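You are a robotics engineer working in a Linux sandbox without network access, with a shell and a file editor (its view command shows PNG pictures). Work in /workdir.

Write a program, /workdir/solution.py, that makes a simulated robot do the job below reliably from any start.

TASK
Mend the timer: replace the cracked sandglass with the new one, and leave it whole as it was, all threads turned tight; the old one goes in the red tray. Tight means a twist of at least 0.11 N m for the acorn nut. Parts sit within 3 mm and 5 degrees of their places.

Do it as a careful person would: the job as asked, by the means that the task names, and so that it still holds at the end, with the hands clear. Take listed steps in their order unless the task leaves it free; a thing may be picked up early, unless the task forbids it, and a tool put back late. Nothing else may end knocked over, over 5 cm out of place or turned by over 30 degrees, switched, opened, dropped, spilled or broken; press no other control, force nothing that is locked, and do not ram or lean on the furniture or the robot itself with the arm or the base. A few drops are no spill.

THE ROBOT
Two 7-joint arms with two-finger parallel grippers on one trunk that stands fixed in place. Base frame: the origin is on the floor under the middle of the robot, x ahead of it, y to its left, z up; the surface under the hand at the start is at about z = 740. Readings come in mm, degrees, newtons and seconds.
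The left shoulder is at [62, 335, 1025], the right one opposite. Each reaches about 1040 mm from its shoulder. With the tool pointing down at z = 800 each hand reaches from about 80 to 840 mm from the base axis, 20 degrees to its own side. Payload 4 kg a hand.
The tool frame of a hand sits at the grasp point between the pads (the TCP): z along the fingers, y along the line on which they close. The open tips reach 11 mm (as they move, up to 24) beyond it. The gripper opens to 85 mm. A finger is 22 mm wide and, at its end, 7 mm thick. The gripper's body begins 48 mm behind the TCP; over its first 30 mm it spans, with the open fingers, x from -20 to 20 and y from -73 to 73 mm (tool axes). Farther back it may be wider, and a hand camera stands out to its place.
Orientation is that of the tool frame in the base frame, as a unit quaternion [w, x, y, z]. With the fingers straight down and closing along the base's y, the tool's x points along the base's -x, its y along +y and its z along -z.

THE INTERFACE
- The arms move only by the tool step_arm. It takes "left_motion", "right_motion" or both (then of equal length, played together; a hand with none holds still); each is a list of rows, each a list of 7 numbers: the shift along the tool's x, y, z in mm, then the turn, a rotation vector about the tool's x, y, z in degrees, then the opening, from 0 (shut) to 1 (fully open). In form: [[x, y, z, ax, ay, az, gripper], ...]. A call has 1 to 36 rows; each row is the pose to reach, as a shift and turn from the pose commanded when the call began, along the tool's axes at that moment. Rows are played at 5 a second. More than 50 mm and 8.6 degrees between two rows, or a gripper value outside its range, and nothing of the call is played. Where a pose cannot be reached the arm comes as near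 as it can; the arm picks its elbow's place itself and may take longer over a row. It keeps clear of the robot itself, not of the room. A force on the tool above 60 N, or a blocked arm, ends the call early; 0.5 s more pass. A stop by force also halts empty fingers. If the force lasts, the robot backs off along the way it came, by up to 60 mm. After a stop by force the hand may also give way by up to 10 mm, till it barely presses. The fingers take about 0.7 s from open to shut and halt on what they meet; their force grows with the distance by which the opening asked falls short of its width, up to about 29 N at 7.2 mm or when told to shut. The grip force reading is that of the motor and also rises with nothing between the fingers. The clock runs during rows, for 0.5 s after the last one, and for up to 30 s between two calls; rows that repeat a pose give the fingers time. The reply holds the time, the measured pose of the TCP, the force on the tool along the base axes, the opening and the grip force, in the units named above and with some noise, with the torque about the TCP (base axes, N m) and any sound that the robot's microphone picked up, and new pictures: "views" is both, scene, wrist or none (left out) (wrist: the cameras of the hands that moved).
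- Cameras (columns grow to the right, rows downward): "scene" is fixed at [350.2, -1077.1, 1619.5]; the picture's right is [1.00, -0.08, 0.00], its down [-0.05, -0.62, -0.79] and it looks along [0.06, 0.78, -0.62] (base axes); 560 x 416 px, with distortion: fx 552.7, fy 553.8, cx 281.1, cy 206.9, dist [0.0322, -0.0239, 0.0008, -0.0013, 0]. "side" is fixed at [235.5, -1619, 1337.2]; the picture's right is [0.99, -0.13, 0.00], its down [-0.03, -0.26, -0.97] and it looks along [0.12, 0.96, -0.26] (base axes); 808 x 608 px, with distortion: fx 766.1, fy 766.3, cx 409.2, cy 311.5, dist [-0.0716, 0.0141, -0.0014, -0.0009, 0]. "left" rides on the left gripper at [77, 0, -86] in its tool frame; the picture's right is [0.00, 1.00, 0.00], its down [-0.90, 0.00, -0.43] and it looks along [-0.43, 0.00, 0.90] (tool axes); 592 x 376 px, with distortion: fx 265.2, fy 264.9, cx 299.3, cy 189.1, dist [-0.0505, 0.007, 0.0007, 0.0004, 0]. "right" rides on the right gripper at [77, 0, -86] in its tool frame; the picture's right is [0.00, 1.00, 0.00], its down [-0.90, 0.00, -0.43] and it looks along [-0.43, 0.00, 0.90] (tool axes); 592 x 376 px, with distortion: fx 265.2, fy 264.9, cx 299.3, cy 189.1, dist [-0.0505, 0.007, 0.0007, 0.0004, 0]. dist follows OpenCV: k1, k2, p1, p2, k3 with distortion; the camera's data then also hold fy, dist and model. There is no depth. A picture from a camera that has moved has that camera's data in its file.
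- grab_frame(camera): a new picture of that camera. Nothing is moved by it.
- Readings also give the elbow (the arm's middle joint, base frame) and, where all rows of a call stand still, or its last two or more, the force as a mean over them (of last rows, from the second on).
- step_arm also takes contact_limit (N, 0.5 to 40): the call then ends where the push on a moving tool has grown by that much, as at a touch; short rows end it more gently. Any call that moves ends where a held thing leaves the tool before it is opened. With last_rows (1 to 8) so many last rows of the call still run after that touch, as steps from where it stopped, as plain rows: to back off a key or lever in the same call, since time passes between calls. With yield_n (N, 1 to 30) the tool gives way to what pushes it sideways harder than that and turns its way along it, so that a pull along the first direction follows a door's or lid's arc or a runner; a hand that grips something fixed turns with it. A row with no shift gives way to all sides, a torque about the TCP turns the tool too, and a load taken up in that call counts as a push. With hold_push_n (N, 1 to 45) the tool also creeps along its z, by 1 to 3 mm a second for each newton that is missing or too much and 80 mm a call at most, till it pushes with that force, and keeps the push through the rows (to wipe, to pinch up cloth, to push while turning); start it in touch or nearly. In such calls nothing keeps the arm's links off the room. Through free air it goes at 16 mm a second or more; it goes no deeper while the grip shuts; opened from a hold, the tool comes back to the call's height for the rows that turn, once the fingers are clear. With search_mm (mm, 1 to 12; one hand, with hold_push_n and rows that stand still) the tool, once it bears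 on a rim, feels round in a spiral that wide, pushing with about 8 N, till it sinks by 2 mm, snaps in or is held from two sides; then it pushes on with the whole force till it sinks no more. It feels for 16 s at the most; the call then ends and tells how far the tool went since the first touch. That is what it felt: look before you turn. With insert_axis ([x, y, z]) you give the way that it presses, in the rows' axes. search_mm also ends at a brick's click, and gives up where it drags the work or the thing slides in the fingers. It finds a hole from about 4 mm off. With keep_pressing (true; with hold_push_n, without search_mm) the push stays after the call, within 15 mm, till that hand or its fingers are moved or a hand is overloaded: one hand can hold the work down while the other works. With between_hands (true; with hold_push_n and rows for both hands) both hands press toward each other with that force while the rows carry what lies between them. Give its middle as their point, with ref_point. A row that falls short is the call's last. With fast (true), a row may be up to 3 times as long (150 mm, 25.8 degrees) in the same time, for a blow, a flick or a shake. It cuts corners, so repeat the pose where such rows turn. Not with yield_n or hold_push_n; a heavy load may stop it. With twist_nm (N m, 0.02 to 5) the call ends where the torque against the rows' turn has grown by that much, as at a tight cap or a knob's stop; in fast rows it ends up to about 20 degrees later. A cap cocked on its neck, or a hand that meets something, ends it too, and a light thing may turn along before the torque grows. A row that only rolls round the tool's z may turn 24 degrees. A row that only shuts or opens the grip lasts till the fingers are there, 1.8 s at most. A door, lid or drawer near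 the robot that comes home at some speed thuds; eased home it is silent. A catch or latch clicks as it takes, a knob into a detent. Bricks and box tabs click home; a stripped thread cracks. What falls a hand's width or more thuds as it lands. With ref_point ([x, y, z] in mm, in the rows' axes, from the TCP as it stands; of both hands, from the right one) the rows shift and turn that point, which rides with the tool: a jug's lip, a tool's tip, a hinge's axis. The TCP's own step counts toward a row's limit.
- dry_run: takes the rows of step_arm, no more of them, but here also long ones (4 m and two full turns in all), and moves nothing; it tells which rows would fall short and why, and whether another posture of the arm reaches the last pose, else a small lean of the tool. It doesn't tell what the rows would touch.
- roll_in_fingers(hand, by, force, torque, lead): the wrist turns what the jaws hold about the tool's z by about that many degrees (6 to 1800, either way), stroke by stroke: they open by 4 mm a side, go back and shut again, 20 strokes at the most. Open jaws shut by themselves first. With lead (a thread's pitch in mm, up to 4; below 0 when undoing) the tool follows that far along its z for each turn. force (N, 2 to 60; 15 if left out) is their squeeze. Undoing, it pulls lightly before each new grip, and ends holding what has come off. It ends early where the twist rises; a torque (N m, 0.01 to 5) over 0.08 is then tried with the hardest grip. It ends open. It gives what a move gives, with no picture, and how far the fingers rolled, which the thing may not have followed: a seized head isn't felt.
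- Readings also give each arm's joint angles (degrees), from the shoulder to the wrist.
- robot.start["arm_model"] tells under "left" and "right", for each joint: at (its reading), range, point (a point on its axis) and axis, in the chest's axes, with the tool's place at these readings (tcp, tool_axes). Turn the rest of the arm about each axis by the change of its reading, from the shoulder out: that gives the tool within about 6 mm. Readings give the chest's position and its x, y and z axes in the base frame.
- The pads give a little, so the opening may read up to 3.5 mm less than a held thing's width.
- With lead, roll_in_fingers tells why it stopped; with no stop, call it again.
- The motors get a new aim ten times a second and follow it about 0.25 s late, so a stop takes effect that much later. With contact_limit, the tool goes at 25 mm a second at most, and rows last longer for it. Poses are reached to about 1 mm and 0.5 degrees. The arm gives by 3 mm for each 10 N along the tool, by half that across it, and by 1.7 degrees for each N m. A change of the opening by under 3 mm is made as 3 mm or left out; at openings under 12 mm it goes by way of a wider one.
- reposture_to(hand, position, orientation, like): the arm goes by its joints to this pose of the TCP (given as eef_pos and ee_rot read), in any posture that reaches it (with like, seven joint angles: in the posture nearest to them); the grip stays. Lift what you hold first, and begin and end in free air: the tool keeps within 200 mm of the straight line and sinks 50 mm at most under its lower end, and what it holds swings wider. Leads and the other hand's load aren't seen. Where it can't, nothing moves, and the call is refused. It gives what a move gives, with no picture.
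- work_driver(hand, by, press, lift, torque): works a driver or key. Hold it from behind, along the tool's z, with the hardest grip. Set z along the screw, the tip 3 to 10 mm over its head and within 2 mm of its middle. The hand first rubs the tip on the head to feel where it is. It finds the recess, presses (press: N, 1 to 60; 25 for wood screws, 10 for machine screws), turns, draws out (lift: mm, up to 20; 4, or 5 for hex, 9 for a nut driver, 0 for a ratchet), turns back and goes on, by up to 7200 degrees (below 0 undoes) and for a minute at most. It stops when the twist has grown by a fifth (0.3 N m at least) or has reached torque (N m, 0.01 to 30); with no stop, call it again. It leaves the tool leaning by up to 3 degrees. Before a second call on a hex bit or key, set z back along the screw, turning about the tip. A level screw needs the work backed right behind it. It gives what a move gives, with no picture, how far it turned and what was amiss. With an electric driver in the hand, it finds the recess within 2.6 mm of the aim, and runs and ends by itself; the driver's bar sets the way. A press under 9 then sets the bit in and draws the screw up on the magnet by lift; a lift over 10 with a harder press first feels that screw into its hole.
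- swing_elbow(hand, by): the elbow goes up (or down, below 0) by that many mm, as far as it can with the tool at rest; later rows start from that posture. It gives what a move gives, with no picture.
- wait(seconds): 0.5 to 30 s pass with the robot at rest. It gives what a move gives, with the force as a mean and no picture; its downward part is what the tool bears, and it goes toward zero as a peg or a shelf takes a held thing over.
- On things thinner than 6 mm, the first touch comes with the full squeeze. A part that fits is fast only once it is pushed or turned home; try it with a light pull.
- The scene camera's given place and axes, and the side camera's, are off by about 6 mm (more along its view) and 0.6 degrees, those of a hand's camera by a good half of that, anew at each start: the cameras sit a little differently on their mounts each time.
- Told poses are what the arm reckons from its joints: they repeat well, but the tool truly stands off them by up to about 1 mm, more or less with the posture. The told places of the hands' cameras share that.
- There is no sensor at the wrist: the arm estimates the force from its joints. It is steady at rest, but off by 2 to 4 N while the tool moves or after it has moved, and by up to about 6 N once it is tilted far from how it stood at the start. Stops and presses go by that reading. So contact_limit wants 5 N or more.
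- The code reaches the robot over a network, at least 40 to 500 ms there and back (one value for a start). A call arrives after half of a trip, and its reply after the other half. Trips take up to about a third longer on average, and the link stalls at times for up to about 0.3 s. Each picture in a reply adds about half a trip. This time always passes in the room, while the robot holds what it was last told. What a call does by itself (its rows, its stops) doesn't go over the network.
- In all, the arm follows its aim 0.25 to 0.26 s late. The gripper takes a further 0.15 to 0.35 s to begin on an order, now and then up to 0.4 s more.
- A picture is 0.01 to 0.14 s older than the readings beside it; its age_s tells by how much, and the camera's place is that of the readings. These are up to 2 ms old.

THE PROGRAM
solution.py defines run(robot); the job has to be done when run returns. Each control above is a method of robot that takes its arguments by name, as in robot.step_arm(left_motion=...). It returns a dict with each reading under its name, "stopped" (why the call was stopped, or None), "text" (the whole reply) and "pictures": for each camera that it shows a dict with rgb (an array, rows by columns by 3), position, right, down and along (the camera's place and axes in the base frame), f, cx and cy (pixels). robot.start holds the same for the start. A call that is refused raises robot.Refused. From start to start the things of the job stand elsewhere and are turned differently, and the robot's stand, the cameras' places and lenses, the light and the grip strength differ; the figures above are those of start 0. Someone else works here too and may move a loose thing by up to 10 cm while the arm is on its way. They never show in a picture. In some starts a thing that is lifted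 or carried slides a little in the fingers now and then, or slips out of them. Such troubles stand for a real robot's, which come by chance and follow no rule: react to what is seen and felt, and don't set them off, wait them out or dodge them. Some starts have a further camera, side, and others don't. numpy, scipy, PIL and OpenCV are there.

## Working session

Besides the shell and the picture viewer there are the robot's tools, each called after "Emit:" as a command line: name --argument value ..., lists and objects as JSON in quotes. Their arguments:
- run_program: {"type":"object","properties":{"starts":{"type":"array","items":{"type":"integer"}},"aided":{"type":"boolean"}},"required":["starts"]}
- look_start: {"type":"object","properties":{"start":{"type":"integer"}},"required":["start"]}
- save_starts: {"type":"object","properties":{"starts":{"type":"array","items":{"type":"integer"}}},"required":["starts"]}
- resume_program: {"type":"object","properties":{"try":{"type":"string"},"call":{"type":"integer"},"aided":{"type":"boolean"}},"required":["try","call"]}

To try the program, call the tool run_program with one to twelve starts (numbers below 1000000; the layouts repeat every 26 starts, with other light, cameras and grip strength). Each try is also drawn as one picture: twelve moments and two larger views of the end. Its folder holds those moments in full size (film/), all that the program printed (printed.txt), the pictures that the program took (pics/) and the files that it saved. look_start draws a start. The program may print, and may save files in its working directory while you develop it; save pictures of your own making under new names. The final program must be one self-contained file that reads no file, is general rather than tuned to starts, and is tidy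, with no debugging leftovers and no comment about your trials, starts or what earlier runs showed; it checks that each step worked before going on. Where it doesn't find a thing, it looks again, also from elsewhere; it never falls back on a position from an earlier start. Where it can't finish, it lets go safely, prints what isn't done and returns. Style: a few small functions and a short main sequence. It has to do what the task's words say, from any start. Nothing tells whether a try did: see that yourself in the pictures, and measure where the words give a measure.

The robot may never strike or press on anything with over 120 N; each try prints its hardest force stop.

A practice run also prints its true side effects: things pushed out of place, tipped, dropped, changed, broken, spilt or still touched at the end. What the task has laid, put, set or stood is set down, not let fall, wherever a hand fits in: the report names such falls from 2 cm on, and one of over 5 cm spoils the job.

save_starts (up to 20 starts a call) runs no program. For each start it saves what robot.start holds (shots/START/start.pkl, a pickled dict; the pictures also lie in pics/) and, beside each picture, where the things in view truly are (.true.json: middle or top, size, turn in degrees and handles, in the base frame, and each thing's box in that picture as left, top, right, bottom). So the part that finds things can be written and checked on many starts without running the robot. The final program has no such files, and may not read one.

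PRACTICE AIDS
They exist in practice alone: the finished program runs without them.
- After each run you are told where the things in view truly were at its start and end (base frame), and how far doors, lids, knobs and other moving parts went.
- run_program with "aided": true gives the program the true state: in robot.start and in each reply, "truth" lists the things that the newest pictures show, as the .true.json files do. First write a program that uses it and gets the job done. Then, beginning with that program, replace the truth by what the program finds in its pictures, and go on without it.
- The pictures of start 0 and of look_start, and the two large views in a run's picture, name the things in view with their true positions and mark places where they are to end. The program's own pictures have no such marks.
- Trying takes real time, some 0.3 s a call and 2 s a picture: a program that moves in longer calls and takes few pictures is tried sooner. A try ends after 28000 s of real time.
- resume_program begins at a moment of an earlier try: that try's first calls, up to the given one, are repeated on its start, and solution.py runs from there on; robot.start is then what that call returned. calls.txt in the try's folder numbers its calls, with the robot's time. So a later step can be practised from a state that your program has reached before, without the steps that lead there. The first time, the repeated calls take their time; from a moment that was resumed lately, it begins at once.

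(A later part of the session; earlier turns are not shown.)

View /tmp/m0.png

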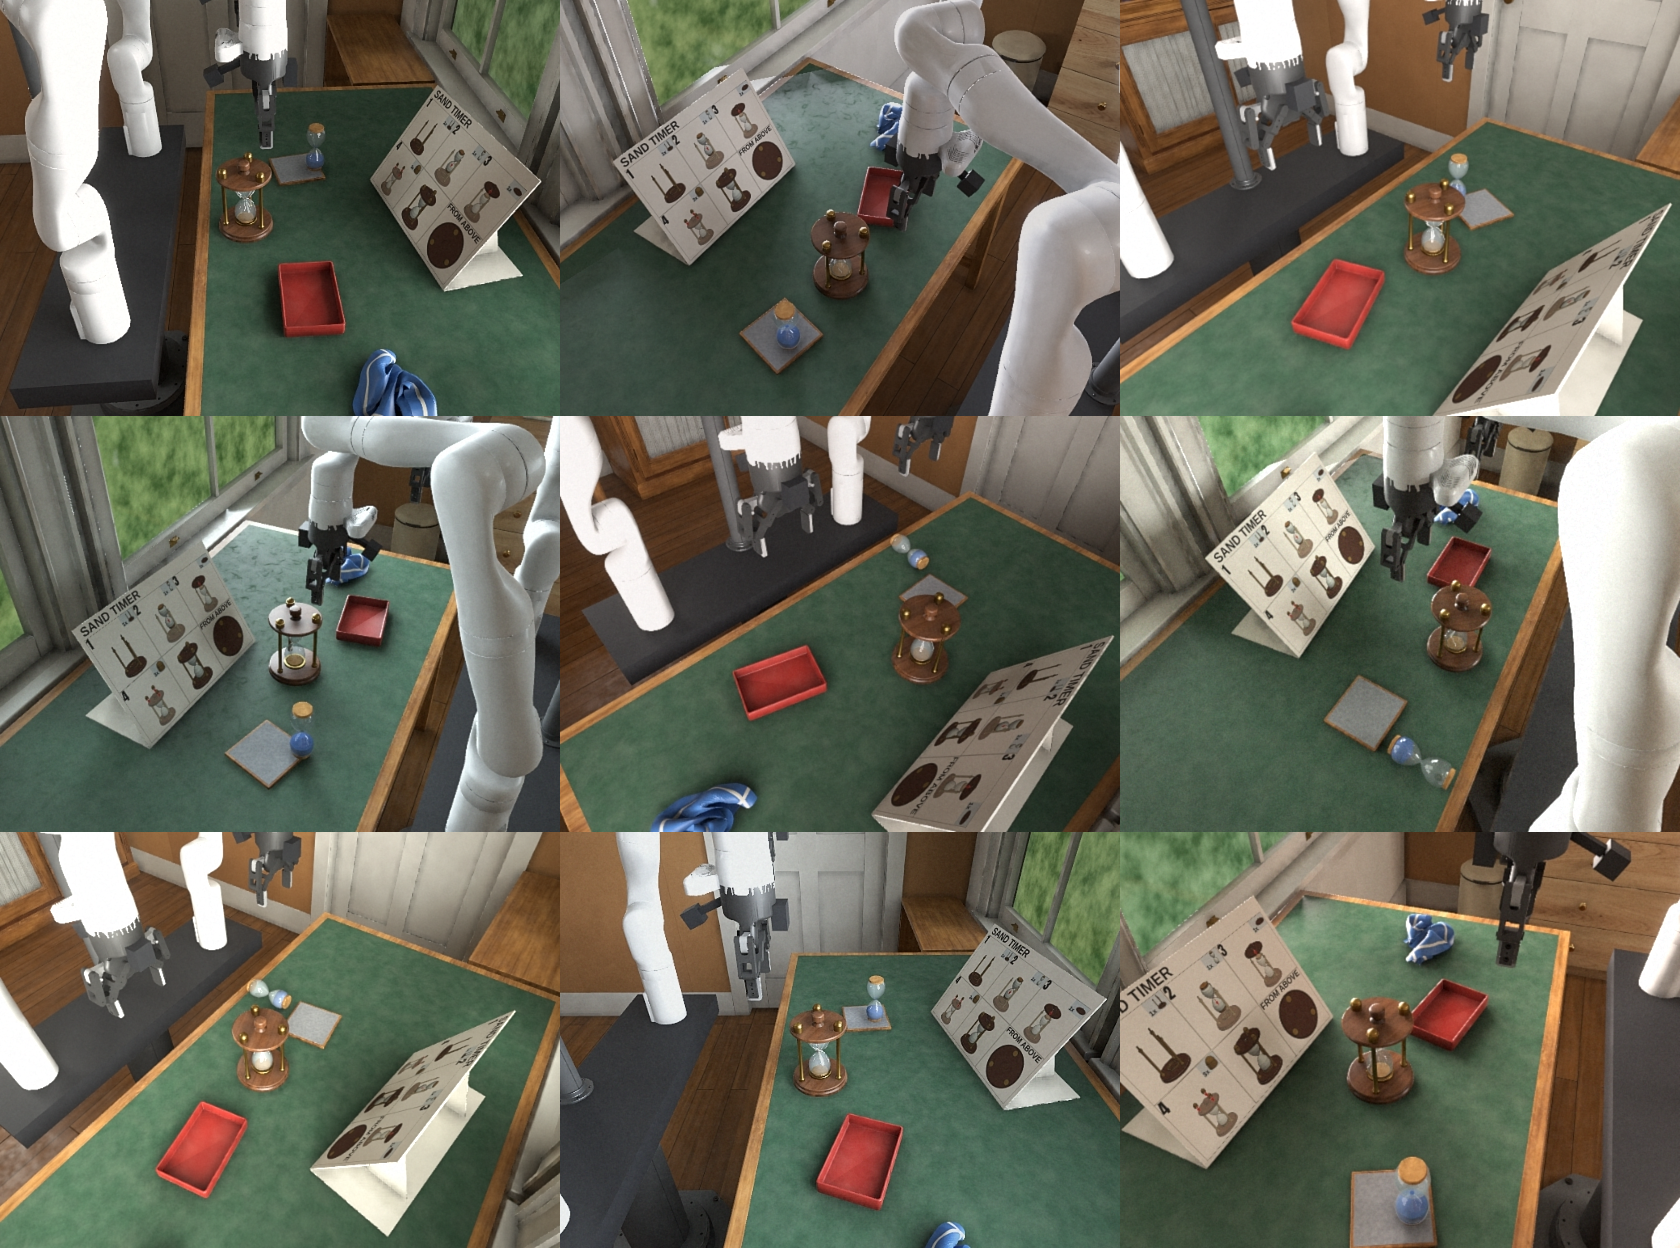

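View /tmp/m1.png

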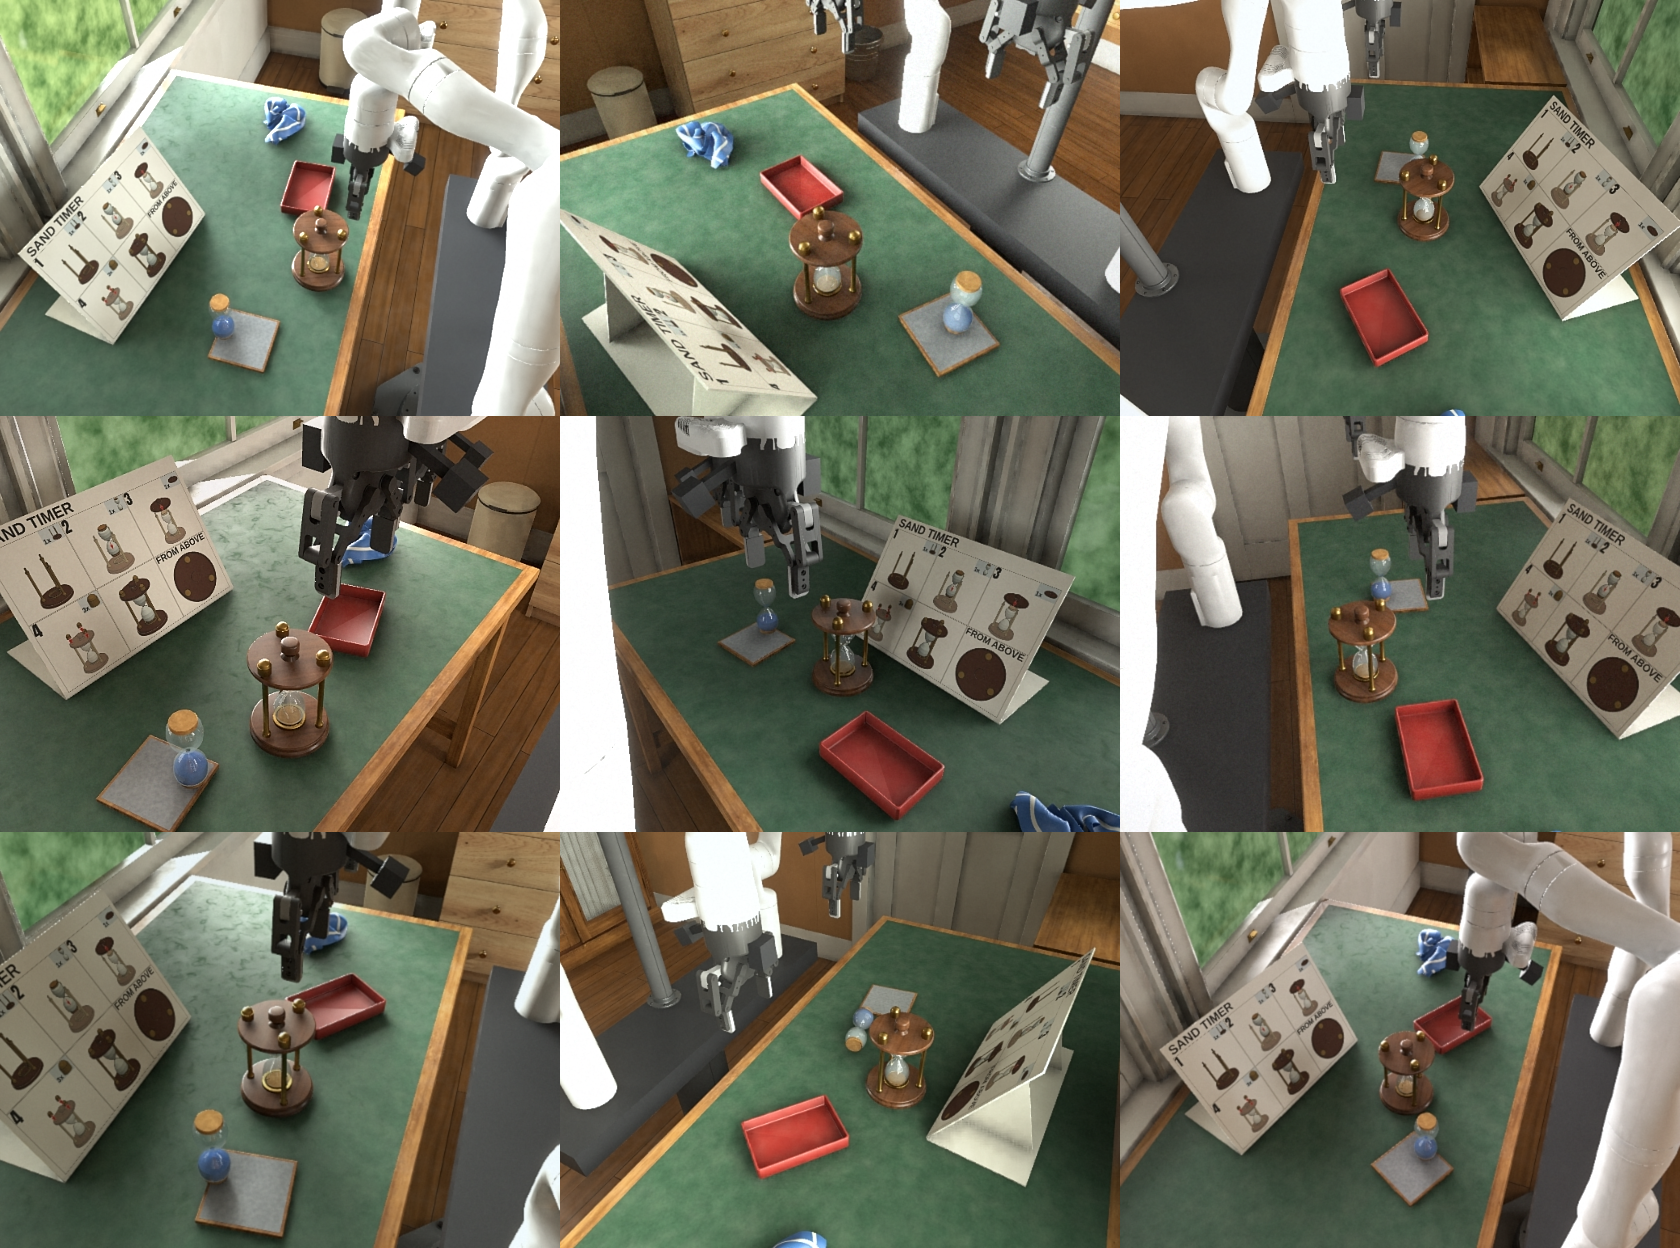

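View /tmp/m2.png

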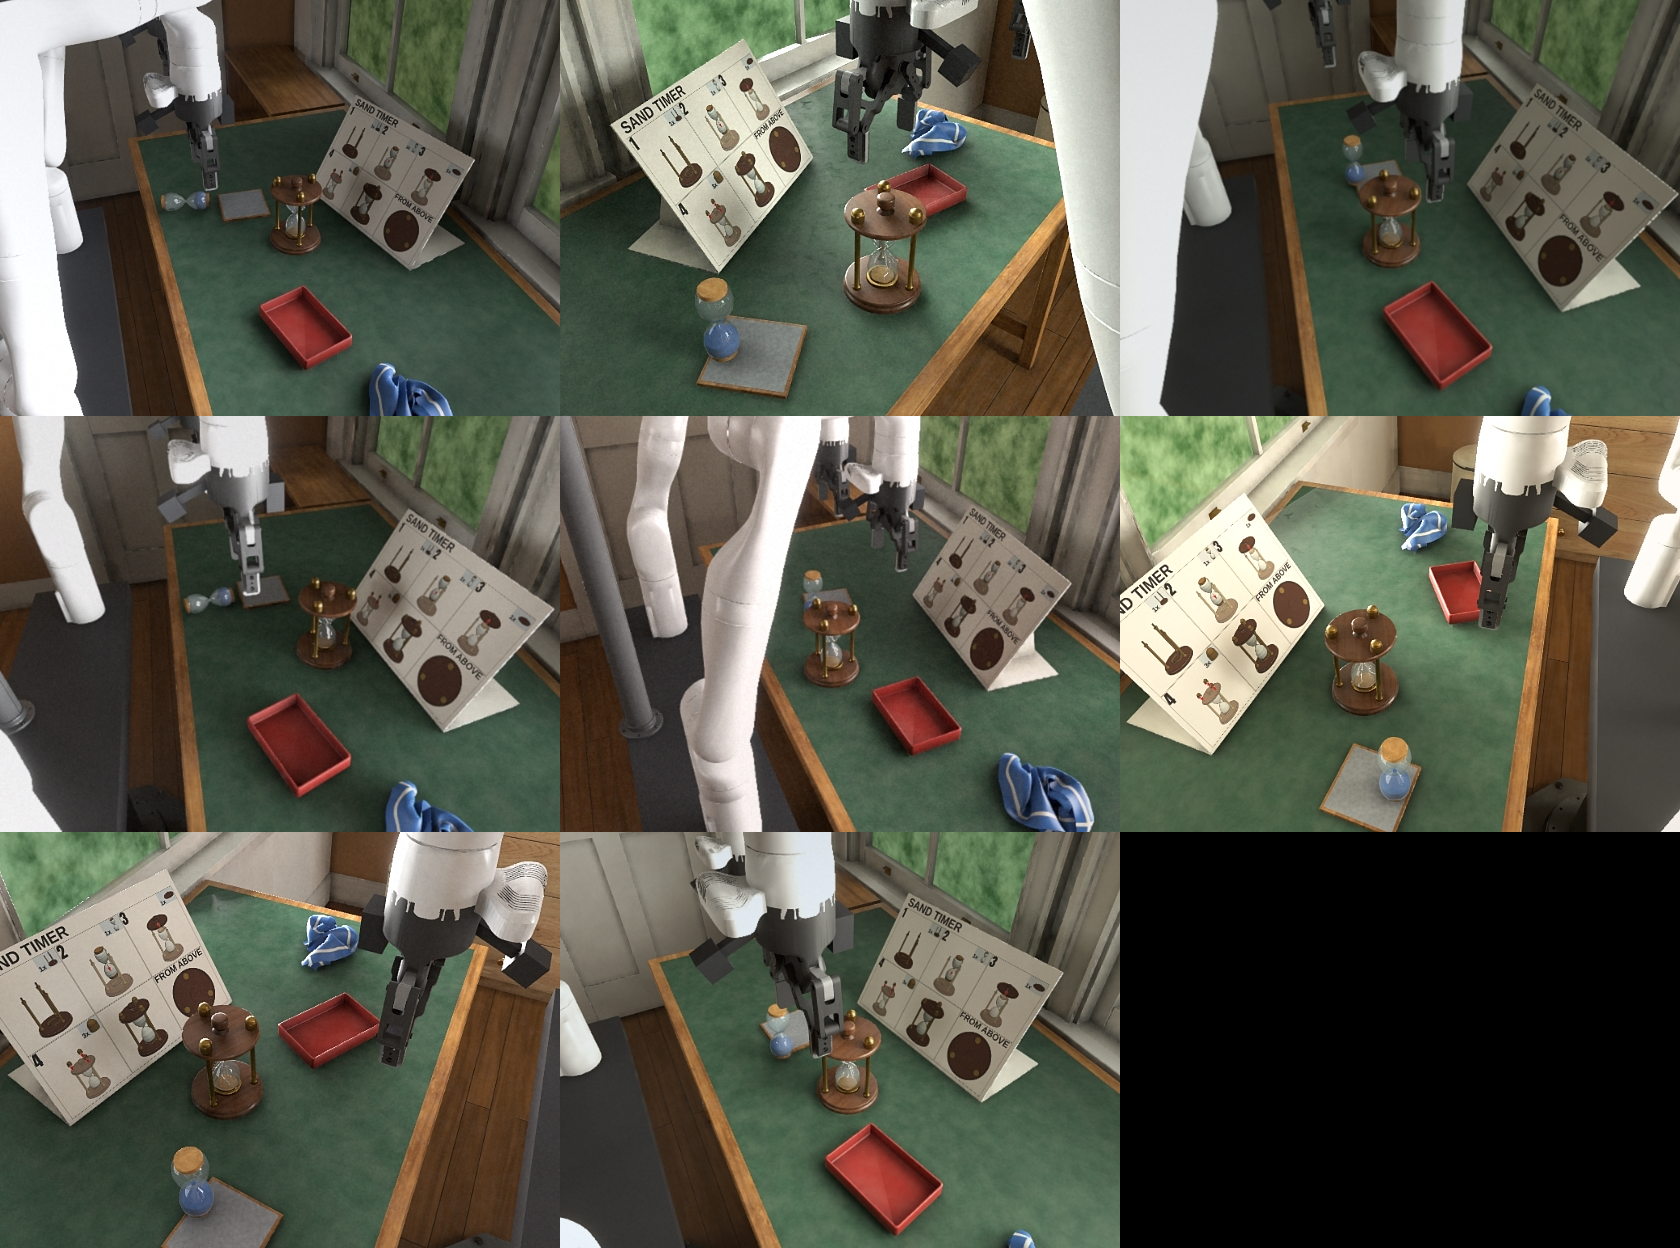

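```bash
mkdir -p /workdir/dev && cd /workdir && cat > dev/base.py <<'E'
import numpy as np, cv2, pickle
from scipy.spatial.transform import Rotation as Rot

def down(yaw, lean=0.0):
    return (Rot.from_euler('z', yaw, degrees=True) * Rot.from_euler('y', 180 - lean, degrees=True)).as_matrix()

class Hand:
    def __init__(s, robot, name, shared):
        s.robot, s.name, s.sh = robot, name, shared
        s.grip = 1.0
    def get(s, k): return np.array(s.sh['r'][f'{s.name}_{k}'], float)
    @property
    def p(s): return s.get('eef_pos')
    @property
    def R(s):
        w, x, y, z = s.get('ee_rot'); return Rot.from_quat([x, y, z, w]).as_matrix()
    def call(s, fn, **kw):
        r = getattr(s.robot, fn)(**kw)
        if 'left_eef_pos' in r: s.sh['r'] = r
        return r
    def step(s, rows, **kw):
        return s.call('step_arm', **{f'{s.name}_motion': [[float(v) for v in r] for r in rows]}, **kw)
    def move(s, p=None, R=None, grip=None, mm=35, deg=8, hold=1, **kw):
        if grip is not None: s.grip = grip
        p = s.p if p is None else np.array(p, float); R = s.R if R is None else R
        while True:
            d = s.R.T @ (p - s.p); w = Rot.from_matrix(s.R.T @ R).as_rotvec(degrees=True)
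            n = int(max(1, np.ceil(np.linalg.norm(d) / mm), np.ceil(np.linalg.norm(w) / deg)))
            m = min(n, 36 - hold)
            rows = [[*(d * k / n), *(w * k / n), s.grip] for k in range(1, m + 1)]
            r = s.step(rows + rows[-1:] * hold, **kw)
            if m == n or r['stopped']: return r
    def pic(s, tag=None):
        r = s.robot.grab_frame(camera=s.name)
        p = r['pictures'][s.name]
        if tag: pickle.dump(dict(pic=p, p=s.p, R=s.R, truth=r.get('truth'), opening=s.get('opening')), open(f'{tag}.pkl', 'wb'))
        return p
    def show(s, t=''):
        r = s.sh['r']
        print(t, s.name, 'p', s.p, 'F', s.get('force'), 'T', s.get('ft_torque'), 'open', s.get('opening'), 'ff', s.get('finger_force'), 'j', s.get('joint angles'), 'stop', r['stopped'], 't', r['clock'])

def hands(robot):
    sh = {'r': robot.start}
    return Hand(robot, 'left', sh), Hand(robot, 'right', sh)

def things(r, name):
    t = r['truth']
    return [x for x in t if x['name'] == name and 'centre' in x]
E
cat > dev/e1.py <<'E'
def run(robot):
    L, R = hands(robot)
    print(robot.start['truth'])
    T = np.array([536., 79, 898])
    R.move(R.p + [-50, -200, 0])
    L.move([T[0], T[1], 1040], down(0)); L.show(); L.pic('a0')
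    L.move([T[0], T[1], 970], down(0)); L.show(); L.pic('a1')
    L.move([T[0], T[1], 970], down(90)); L.show(); L.pic('a2')
    L.move([T[0], T[1], 970], down(180)); L.show(); L.pic('a3')
    L.move([T[0], T[1], 1000], down(0)); L.show()
    L.move([T[0]-110, T[1], 950], down(0, 20)); L.show(); L.pic('a4')
    L.move([T[0]-130, T[1], 830], down(0, 50)); L.show(); L.pic('a5')
    L.move([T[0]-130, T[1], 1000], down(0, 20)); L.show()
    L.move([T[0]+100, T[1]-50, 1000], down(0, 35)); L.show(); L.pic('a6')
    L.move([529, 286, 1000], down(0, 0)); L.show(); L.pic('a7')
    L.move([529-120, 286, 1000], down(0, 20)); L.show()
    L.move([529-100, 286, 820], down(0, 50)); L.show(); L.pic('a8')
    r = L.step([[0,0,0,0,0,0,0.25]]*3); print(r['text']); L.pic('a9')
    print(robot.grab_frame(camera='left').keys())
E
cat dev/base.py dev/e1.py > solution.py
```

```text
(no output)
```

Emit:
run_program --starts '[1]' --aided true

```text
start 1: the program ran to its end; ended at 36 s after 25 calls; force stops 0; side effects: none; picture: runs/003_start1/film.png
truly, at the start (base frame, mm): sand timer frame middle [536.0, 79.0, 823.0], turned -121.0 degrees; new sandglass middle [529.0, 286.0, 813.0], turned -68.0 degrees; timer top plate middle [535.0, 79.0, 904.0], turned -121.0 degrees; acorn nut middle [579.0, 53.0, 909.0], turned -121.0 degrees; acorn nut middle [536.0, 129.0, 909.0], turned -121.0 degrees; acorn nut middle [492.0, 54.0, 909.0], turned -121.0 degrees; cracked sandglass middle [536.0, 79.0, 823.0], turned -121.0 degrees; red tray top [573.0, -187.0, 744.0], turned -67.0 degrees; red tray middle [573.0, -187.0, 755.0], turned -67.0 degrees
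truly, at the end (base frame, mm): sand timer frame middle [536.0, 79.0, 823.0], turned -121.0 degrees; new sandglass middle [529.0, 286.0, 813.0], turned -68.0 degrees; timer top plate middle [535.0, 79.0, 904.0], turned -121.0 degrees; acorn nut middle [579.0, 53.0, 909.0], turned -121.0 degrees; acorn nut middle [536.0, 129.0, 909.0], turned -121.0 degrees; acorn nut middle [492.0, 54.0, 909.0], turned -121.0 degrees; cracked sandglass middle [536.0, 79.0, 823.0], turned -121.0 degrees; red tray top [573.0, -187.0, 744.0], turned -67.0 degrees; glass board middle [555.0, 280.0, 744.0], turned -102.0 degrees; red tray middle [573.0, -187.0, 755.0], turned -67.0 degrees
.1 ] open 85.2 ff 0.0 j [ 15.1  36.6 -23.2  71.9  14.1  74.2 141.9] stop None t 6.2
 left p [536.   78.7 970. ] F [0.1 0.7 0.8] T [ 0.01  0.07 -0.09] open 85.2 ff 0.0 j [26.8 34.5 -1.4 72.6  0.7 72.9 62.2] stop None t 9.4
 left p [535.9  79.4 969.4] F [-1.6  1.2  1.1] T [-0.04 -0.25 -0.08] open 85.2 ff 0.1 j [ 39.1  34.9  20.6  73.6 -12.2  73.5 -18.5] stop None t 12.6
 left p [ 535.5   78.8 1000.6] F [-0.6  0.8  0.2] T [-0.03 -0.13  0.03] open 85.2 ff 0.0 j [  61.1   48.    74.9   70.5  -45.7   92.4 -175.5] stop None t 18.1
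 left p [426.3  79.4 950.3] F [ 0.4 -1.2 -0.9] T [0.32 0.09 0.01] open 85.2 ff 0.1 j [  95.9   63.5  111.7  113.8  -65.7   78.9 -154.5] stop None t 20.6
 left p [408.9  79.2 849.2] F [-0.8 -0.5  0.1] T [ 0.16 -0.14  0.03] open 85.2 ff 0.0 j [  98.5  116.7  136.1  138.4  -98.3   99.7 -157.3] stop None t 23.4
 left p [ 406.6   79.5 1000.6] F [-1.1  0.1 -1.4] T [ 0.04 -0.27 -0.1 ] open 85.2 ff 0.0 j [  91.5   71.9  129.6  110.   -67.   100.7 -150. ] stop None t 25.4
 left p [636.4  28.8 999.4] F [-1.2  0.7 -2.1] T [-0.03 -0.31 -0.14] open 85.2 ff 0.1 j [  72.7   78.1  118.9   85.6  -89.5   86.  -163.8] stop None t 27.5
 left p [ 529.4  287.  1000.1] F [0.1 0.7 0.5] T [-0.08 -0.07  0.02] open 85.2 ff 0.1 j [  48.5   56.5  101.2   85.9  -56.6  101.4 -135.4] stop None t 30.0
 left p [408.7 285.1 999.3] F [ 0.8  2.1 -1. ] T [-0.12  0.07 -0.29] open 85.2 ff 0.0 j [  76.3   52.4  127.7  124.8  -56.9   83.7 -116.6] stop None t 31.6
 left p [418.3 285.7 922.4] F [-0.6 -0.1 -0.4] T [ 0.1  -0.09 -0.07] open 85.2 ff 0.0 j [ 68.   68.1 129.2 144.9 -78.6  89.1 -94.9] stop None t 33.4
clock: 35.7
left_eef_pos: [418.3, 285.6, 922.5]
left_ee_rot: [0.282, -0.001, 0.96, 0.0]
left_force: [-0.4, -0.2, -0.5]
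left_mean force: [-0.47, -0.13, -0.47]
left_ft_torque: [0.11, -0.07, -0.06]
left_opening: 20.8
left_finger_force: 0.1
left_joint angles: [68.0, 68.1, 129.2, 144.9, -78.6, 89.1, -94.9]
left_elbow: [222.1, -27.9, 1177.0]
right_eef_pos: [391.7, -327.6, 1090.8]
right_ee_rot: [0.0, 0.0, 1.0, 0.0]
right_force: [-1.0, 1.5, 1.0]
right_mean force: [-1.01, 1.49, 1.09]
right_ft_torque: [0.03, -0.13, 0.11]
right_opening: 85.2
right_finger_force: 0.0
right_joint angles: [-43.2, 5.7, -47.6, 94.2, 4.2, 81.9, 175.1]
right_elbow: [82.2, -361.0, 1444.0]
left joints allow a turn about the tool's z of: [270.0, -80.0]
chest position: [0.1, -0.1, 1024.6]
chest axes: [[1.0, 0.0, 0.0], [0.0, 1.0, 0.0], [0.0, 0.0, 1.0]]
dict_keys(['stopped', 'text', 'taken', 'truth', 'pictures'])
```

```bash
cd /workdir; ls runs/003_start1 runs/003_start1/pics; head -c 1500 runs/003_start1/printed.txt; cat runs/003_start1/calls.txt | head -8 | cut -c1-200; cat > dev/mont.py <<'E'
import sys, pickle, cv2, numpy as np
def load(f):
    if f.endswith('.pkl'): return pickle.load(open(f,'rb'))['pic']['rgb'][...,::-1]
    return cv2.imread(f)
cols=int(sys.argv[1]); sc=float(sys.argv[2]); ims=[load(f) for f in sys.argv[3:]]
h,w=ims[0].shape[:2]
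ims=[cv2.resize(np.ascontiguousarray(i),(int(w*sc),int(h*sc)),interpolation=cv2.INTER_CUBIC) for i in ims]
while len(ims)%cols: ims.append(ims[0]*0)
cv2.imwrite('/tmp/m.png',np.vstack([np.hstack(ims[i:i+cols]) for i in range(0,len(ims),cols)]))
E
python3 dev/mont.py 2 1.5 runs/003_start1/a[0-5].pkl
```

```text
runs/003_start1:
a0.pkl
a1.pkl
a2.pkl
a3.pkl
a4.pkl
a5.pkl
a6.pkl
a7.pkl
a8.pkl
a9.pkl
calls.txt
film
film.png
pics
printed.txt
solution.py

runs/003_start1/pics:
000_left.json
000_left.png
000_right.json
000_right.png
000_scene.json
000_scene.png
000_side.json
000_side.png
003_left.json
003_left.png
006_left.json
006_left.png
008_left.json
008_left.png
011_left.json
011_left.png
015_left.json
015_left.png
018_left.json
018_left.png
021_left.json
021_left.png
024_left.json
024_left.png
027_left.json
027_left.png
030_left.json
030_left.png
031_left.json
031_left.png
[{'name': 'sand timer frame', 'centre': [536.0, 79.0, 823.0], 'size': [132.0, 132.0, 166.0], 'yaw': -121.0, 'tilt': 0, 'foot_top_z': [740.0, 906.0]}, {'name': 'new sandglass', 'centre': [529.0, 286.0, 813.0], 'size': [52.0, 49.0, 130.0], 'yaw': -68.0, 'tilt': 0, 'foot_top_z': [748.0, 878.0]}, {'name': 'timer top plate', 'centre': [535.0, 79.0, 904.0], 'size': [128.0, 128.0, 41.0], 'yaw': -121.0, 'tilt': 0, 'foot_top_z': [884.0, 925.0]}, {'name': 'acorn nut', 'centre': [579.0, 53.0, 909.0], 'size': [21.0, 21.0, 22.0], 'yaw': -121.0, 'tilt': 0, 'foot_top_z': [898.0, 920.0]}, {'name': 'acorn nut', 'centre': [536.0, 129.0, 909.0], 'size': [21.0, 21.0, 22.0], 'yaw': -121.0, 'tilt': 0, 'foot_top_z': [898.0, 920.0]}, {'name': 'acorn nut', 'centre': [492.0, 54.0, 909.0], 'size': [21.0, 21.0, 22.0], 'yaw': -121.0, 'tilt': 0, 'foot_top_z': [898.0, 920.0]}, {'name': 'cracked sandglass', 'centre': [536.0, 79.0, 823.0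], 'size': [52.0, 49.0, 130.0], 'yaw': -121.0, 'tilt': 0, 'foot_top_z': [758.0, 888.0]}, {'name': 'red tray', 'top': [573.0, -187.0, 744.0], 'size': [170.0, 110.0], 'yaw': -67.0}, {'name': 'red tray', 'centre': [573.0, -187.0, 755.0], 'size': [180.0, 120.0, 30.0], 'yaw': -67.0, 'tilt': 0, 'foot_top_z': [740.0, 770.0]}]
 left p [ 535.7   78.8 1039.9] F [-0.1 -0.9 -0.3] T [ 0.07 -0.01 -0.16] open 85.2 ff 0.0 j [ 15.9  34.4 -23.3  62.6  12.9  85.4 143.3] stop None t 5.0
 left p [536.4  78.8 970.4] F [-1.1  0.1  0.3] T [-0.07 -0.24 -0.1 ] open 85.2 ff 0.0 j [ 15.1  36.6 -23.2  711 2.7 s step_arm
2 5.0 s step_arm
3 5.0 s grab_frame
4 6.2 s step_arm
5 6.2 s grab_frame
6 9.4 s step_arm
7 9.4 s grab_frame
8 12.6 s step_arm
```

View /tmp/m.png

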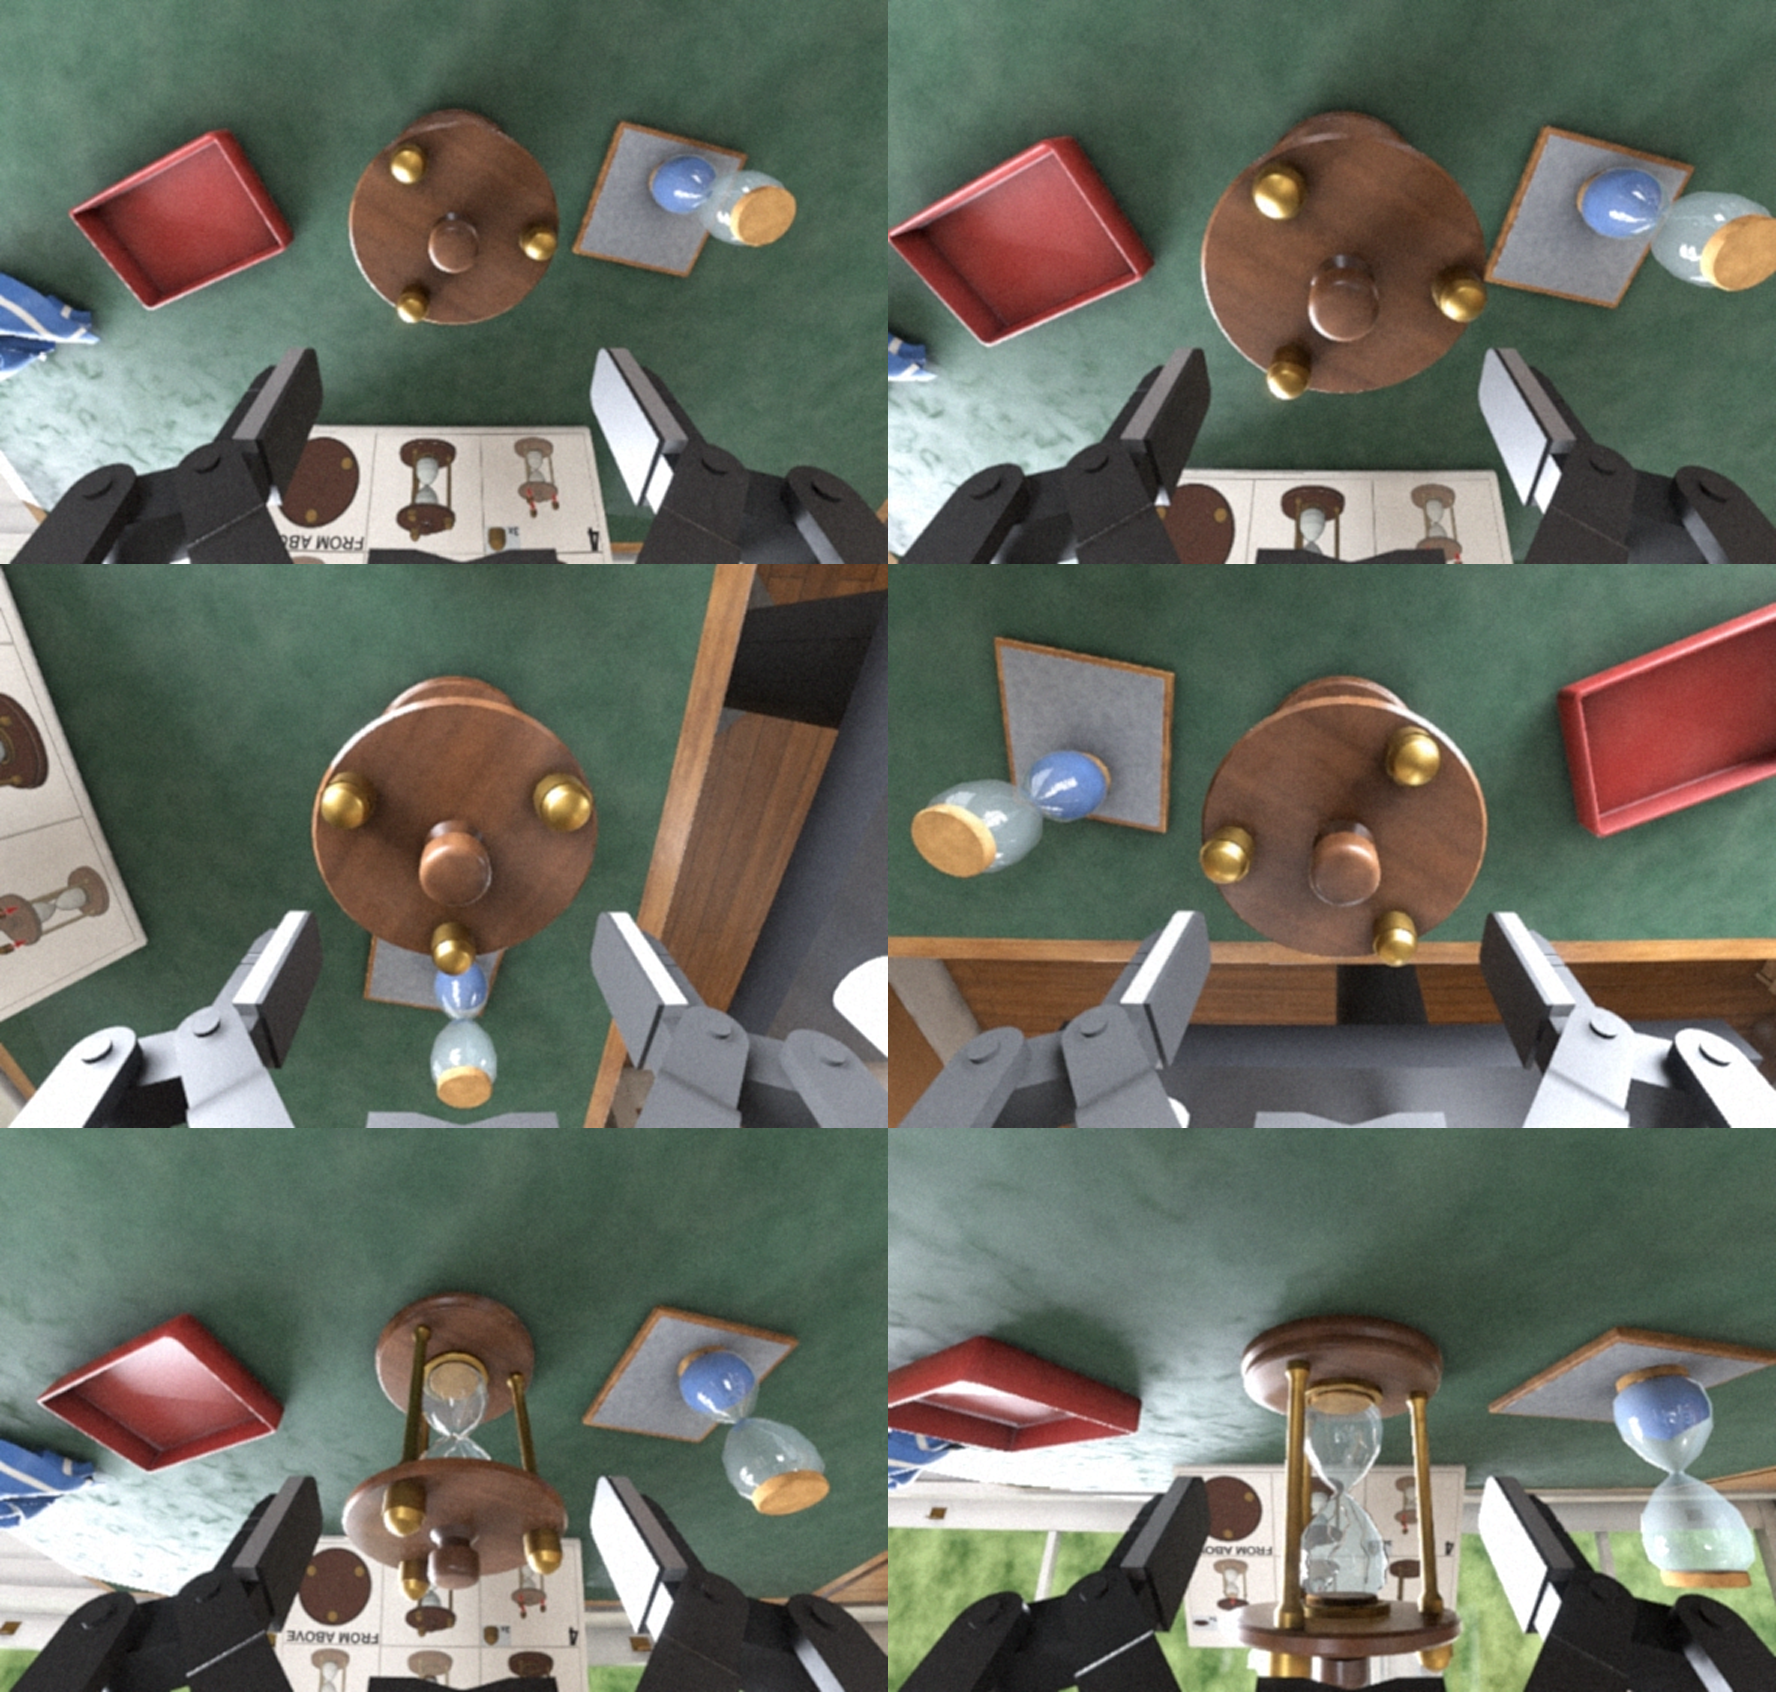

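```bash
cd /workdir; python3 - <<'E'
import pickle,cv2,numpy as np
g=lambda n:pickle.load(open(f'runs/003_start1/{n}.pkl','rb'))['pic']['rgb'][...,::-1]
a=cv2.resize(np.ascontiguousarray(g('a6')[::-1,::-1]),None,fx=2,fy=2,interpolation=cv2.INTER_CUBIC)
s=pickle.load(open('shots/12/start.pkl','rb'))['pictures']['scene']['rgb'][30:290,0:240,::-1]
s=cv2.resize(np.ascontiguousarray(s),(694,752),interpolation=cv2.INTER_CUBIC)
b=cv2.resize(np.ascontiguousarray(g('a9')),(939,596),interpolation=cv2.INTER_CUBIC)
c=cv2.resize(np.ascontiguousarray(g('a5')[110:376,170:590][::-1,::-1]),(939,596),interpolation=cv2.INTER_CUBIC)
cv2.imwrite('/tmp/m.png',np.vstack([np.hstack([a,s]),np.hstack([b,c])]))
E
```

```text
(no output)
```

View /tmp/m.png

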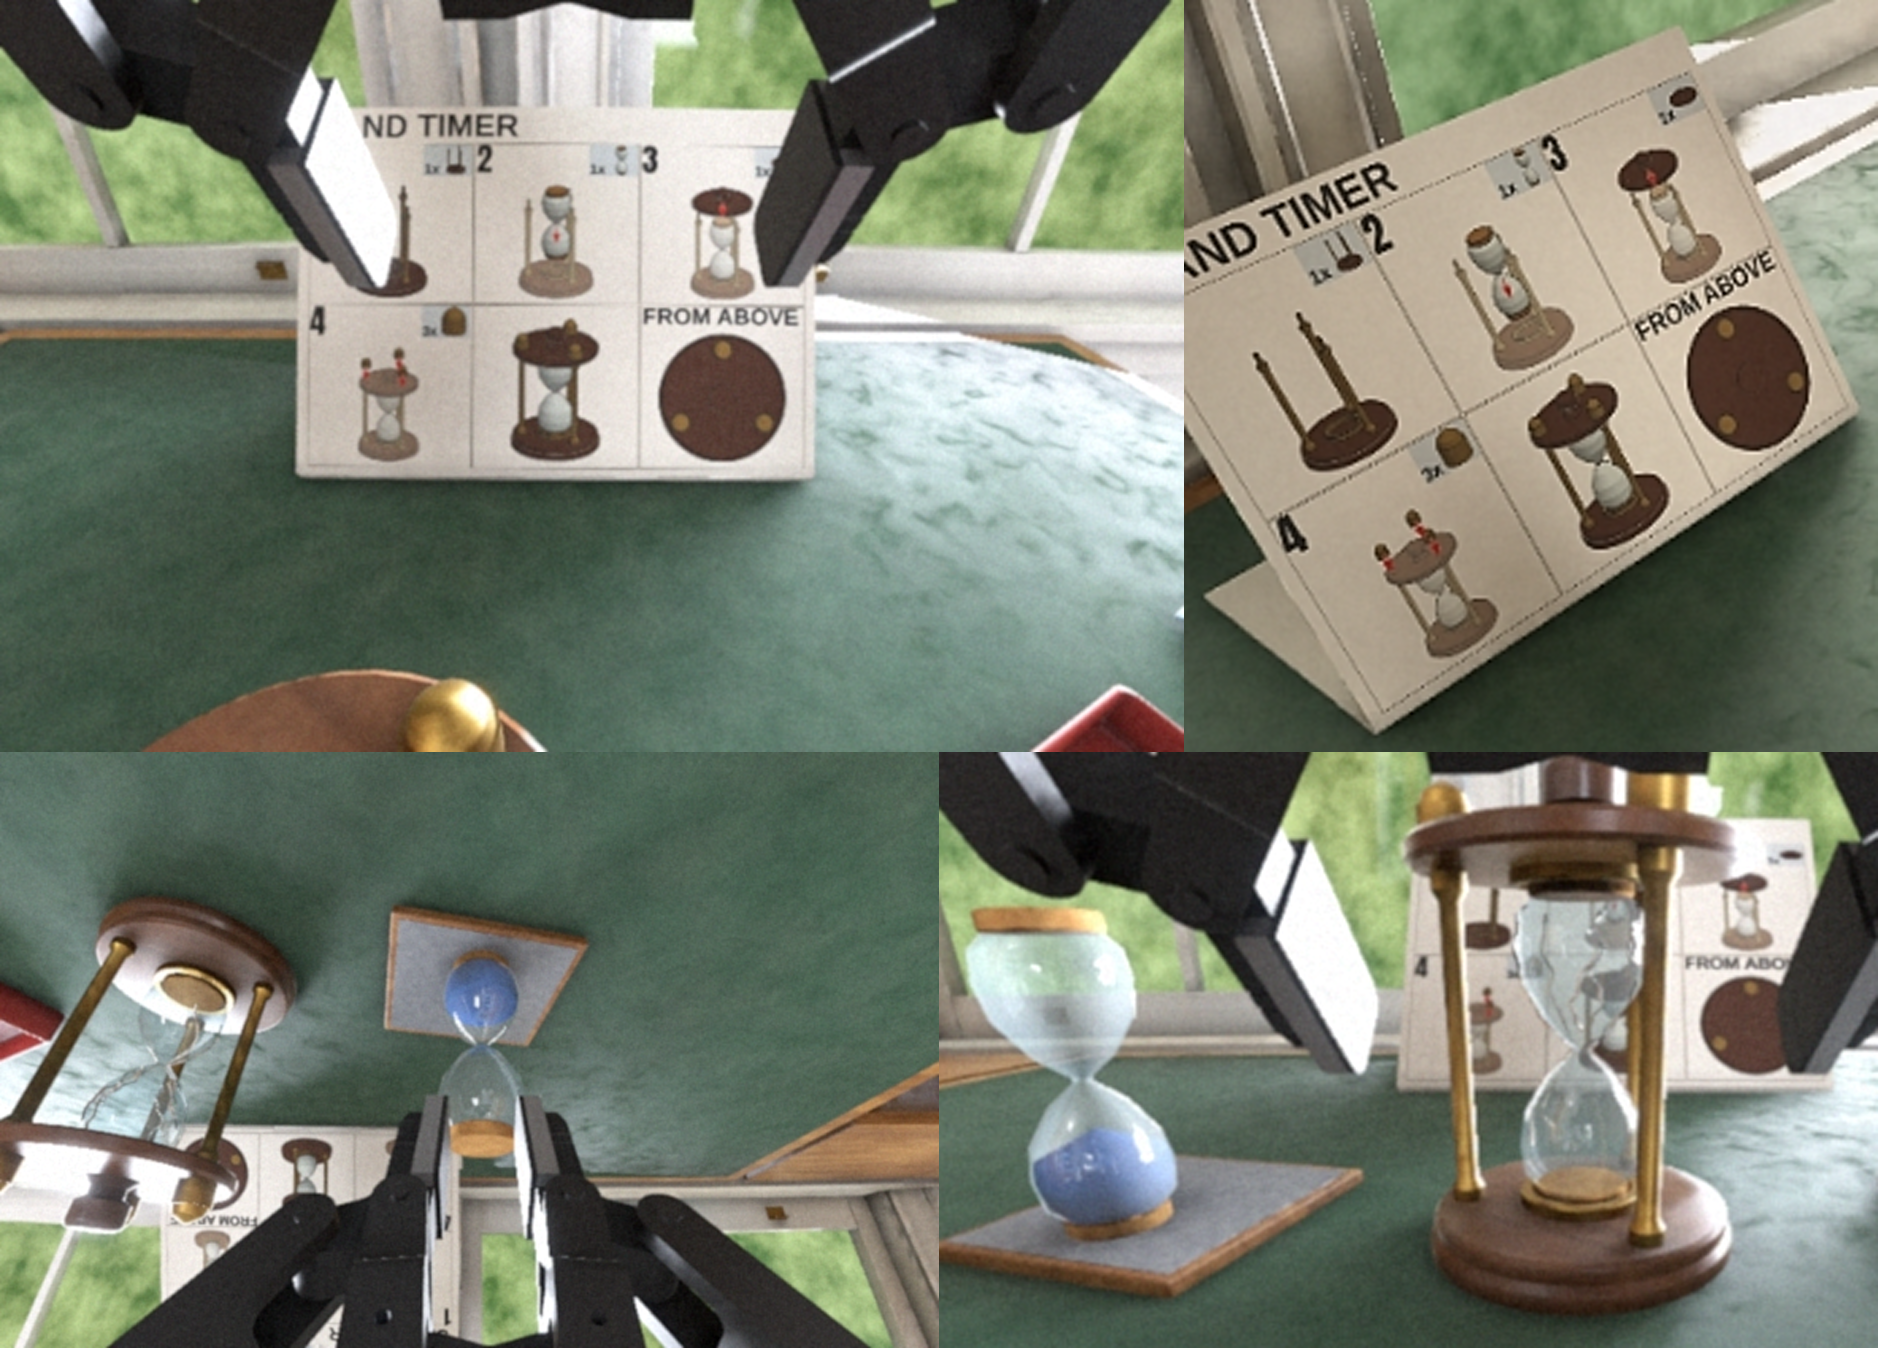

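```bash
cd /workdir; cat > dev/e2.py <<'E'
def tr(robot, L, names=('acorn nut','sand timer frame','timer top plate')):
    r = robot.grab_frame(camera='side')
    print('   truth', [(t['name'][:9], t['centre'], t['yaw'], t['tilt']) for t in r['truth'] if t['name'] in names])
def txt(r):
    print('   >>', ' | '.join(l for l in r['text'].split('\n') if not l.startswith(('left_','right_','chest'))), {k:v for k,v in r.items() if not k.startswith(('left_','right_','chest','text','truth','pictures'))})
def run(robot):
    L, R = hands(robot)
    R.move(R.p + [-50, -200, 0])
    N = np.array([535.6, 129., 898])
    L.move([N[0], N[1], 980], down(90), grip=0.45); L.show()
    L.move([N[0], N[1], 924], down(90), mm=15); L.show(); L.pic('b0')
    r = L.step([[0,0,0,0,0,0,0.1]]*3); L.show('shut'); L.pic('b1'); tr(robot, L)
    for i in range(6):
        r = L.call('roll_in_fingers', hand='left', by=-360, force=40, lead=-1.25); L.show('roll'); txt(r); tr(robot, L)
        if 'off' in r['text']: break
    L.pic('b2')
    L.grip = 0.1
    L.move(L.p + [0,0,30]); L.show(); L.pic('b3'); tr(robot, L)
E
cat dev/base.py dev/e2.py > solution.py
```

```text
(no output)
```

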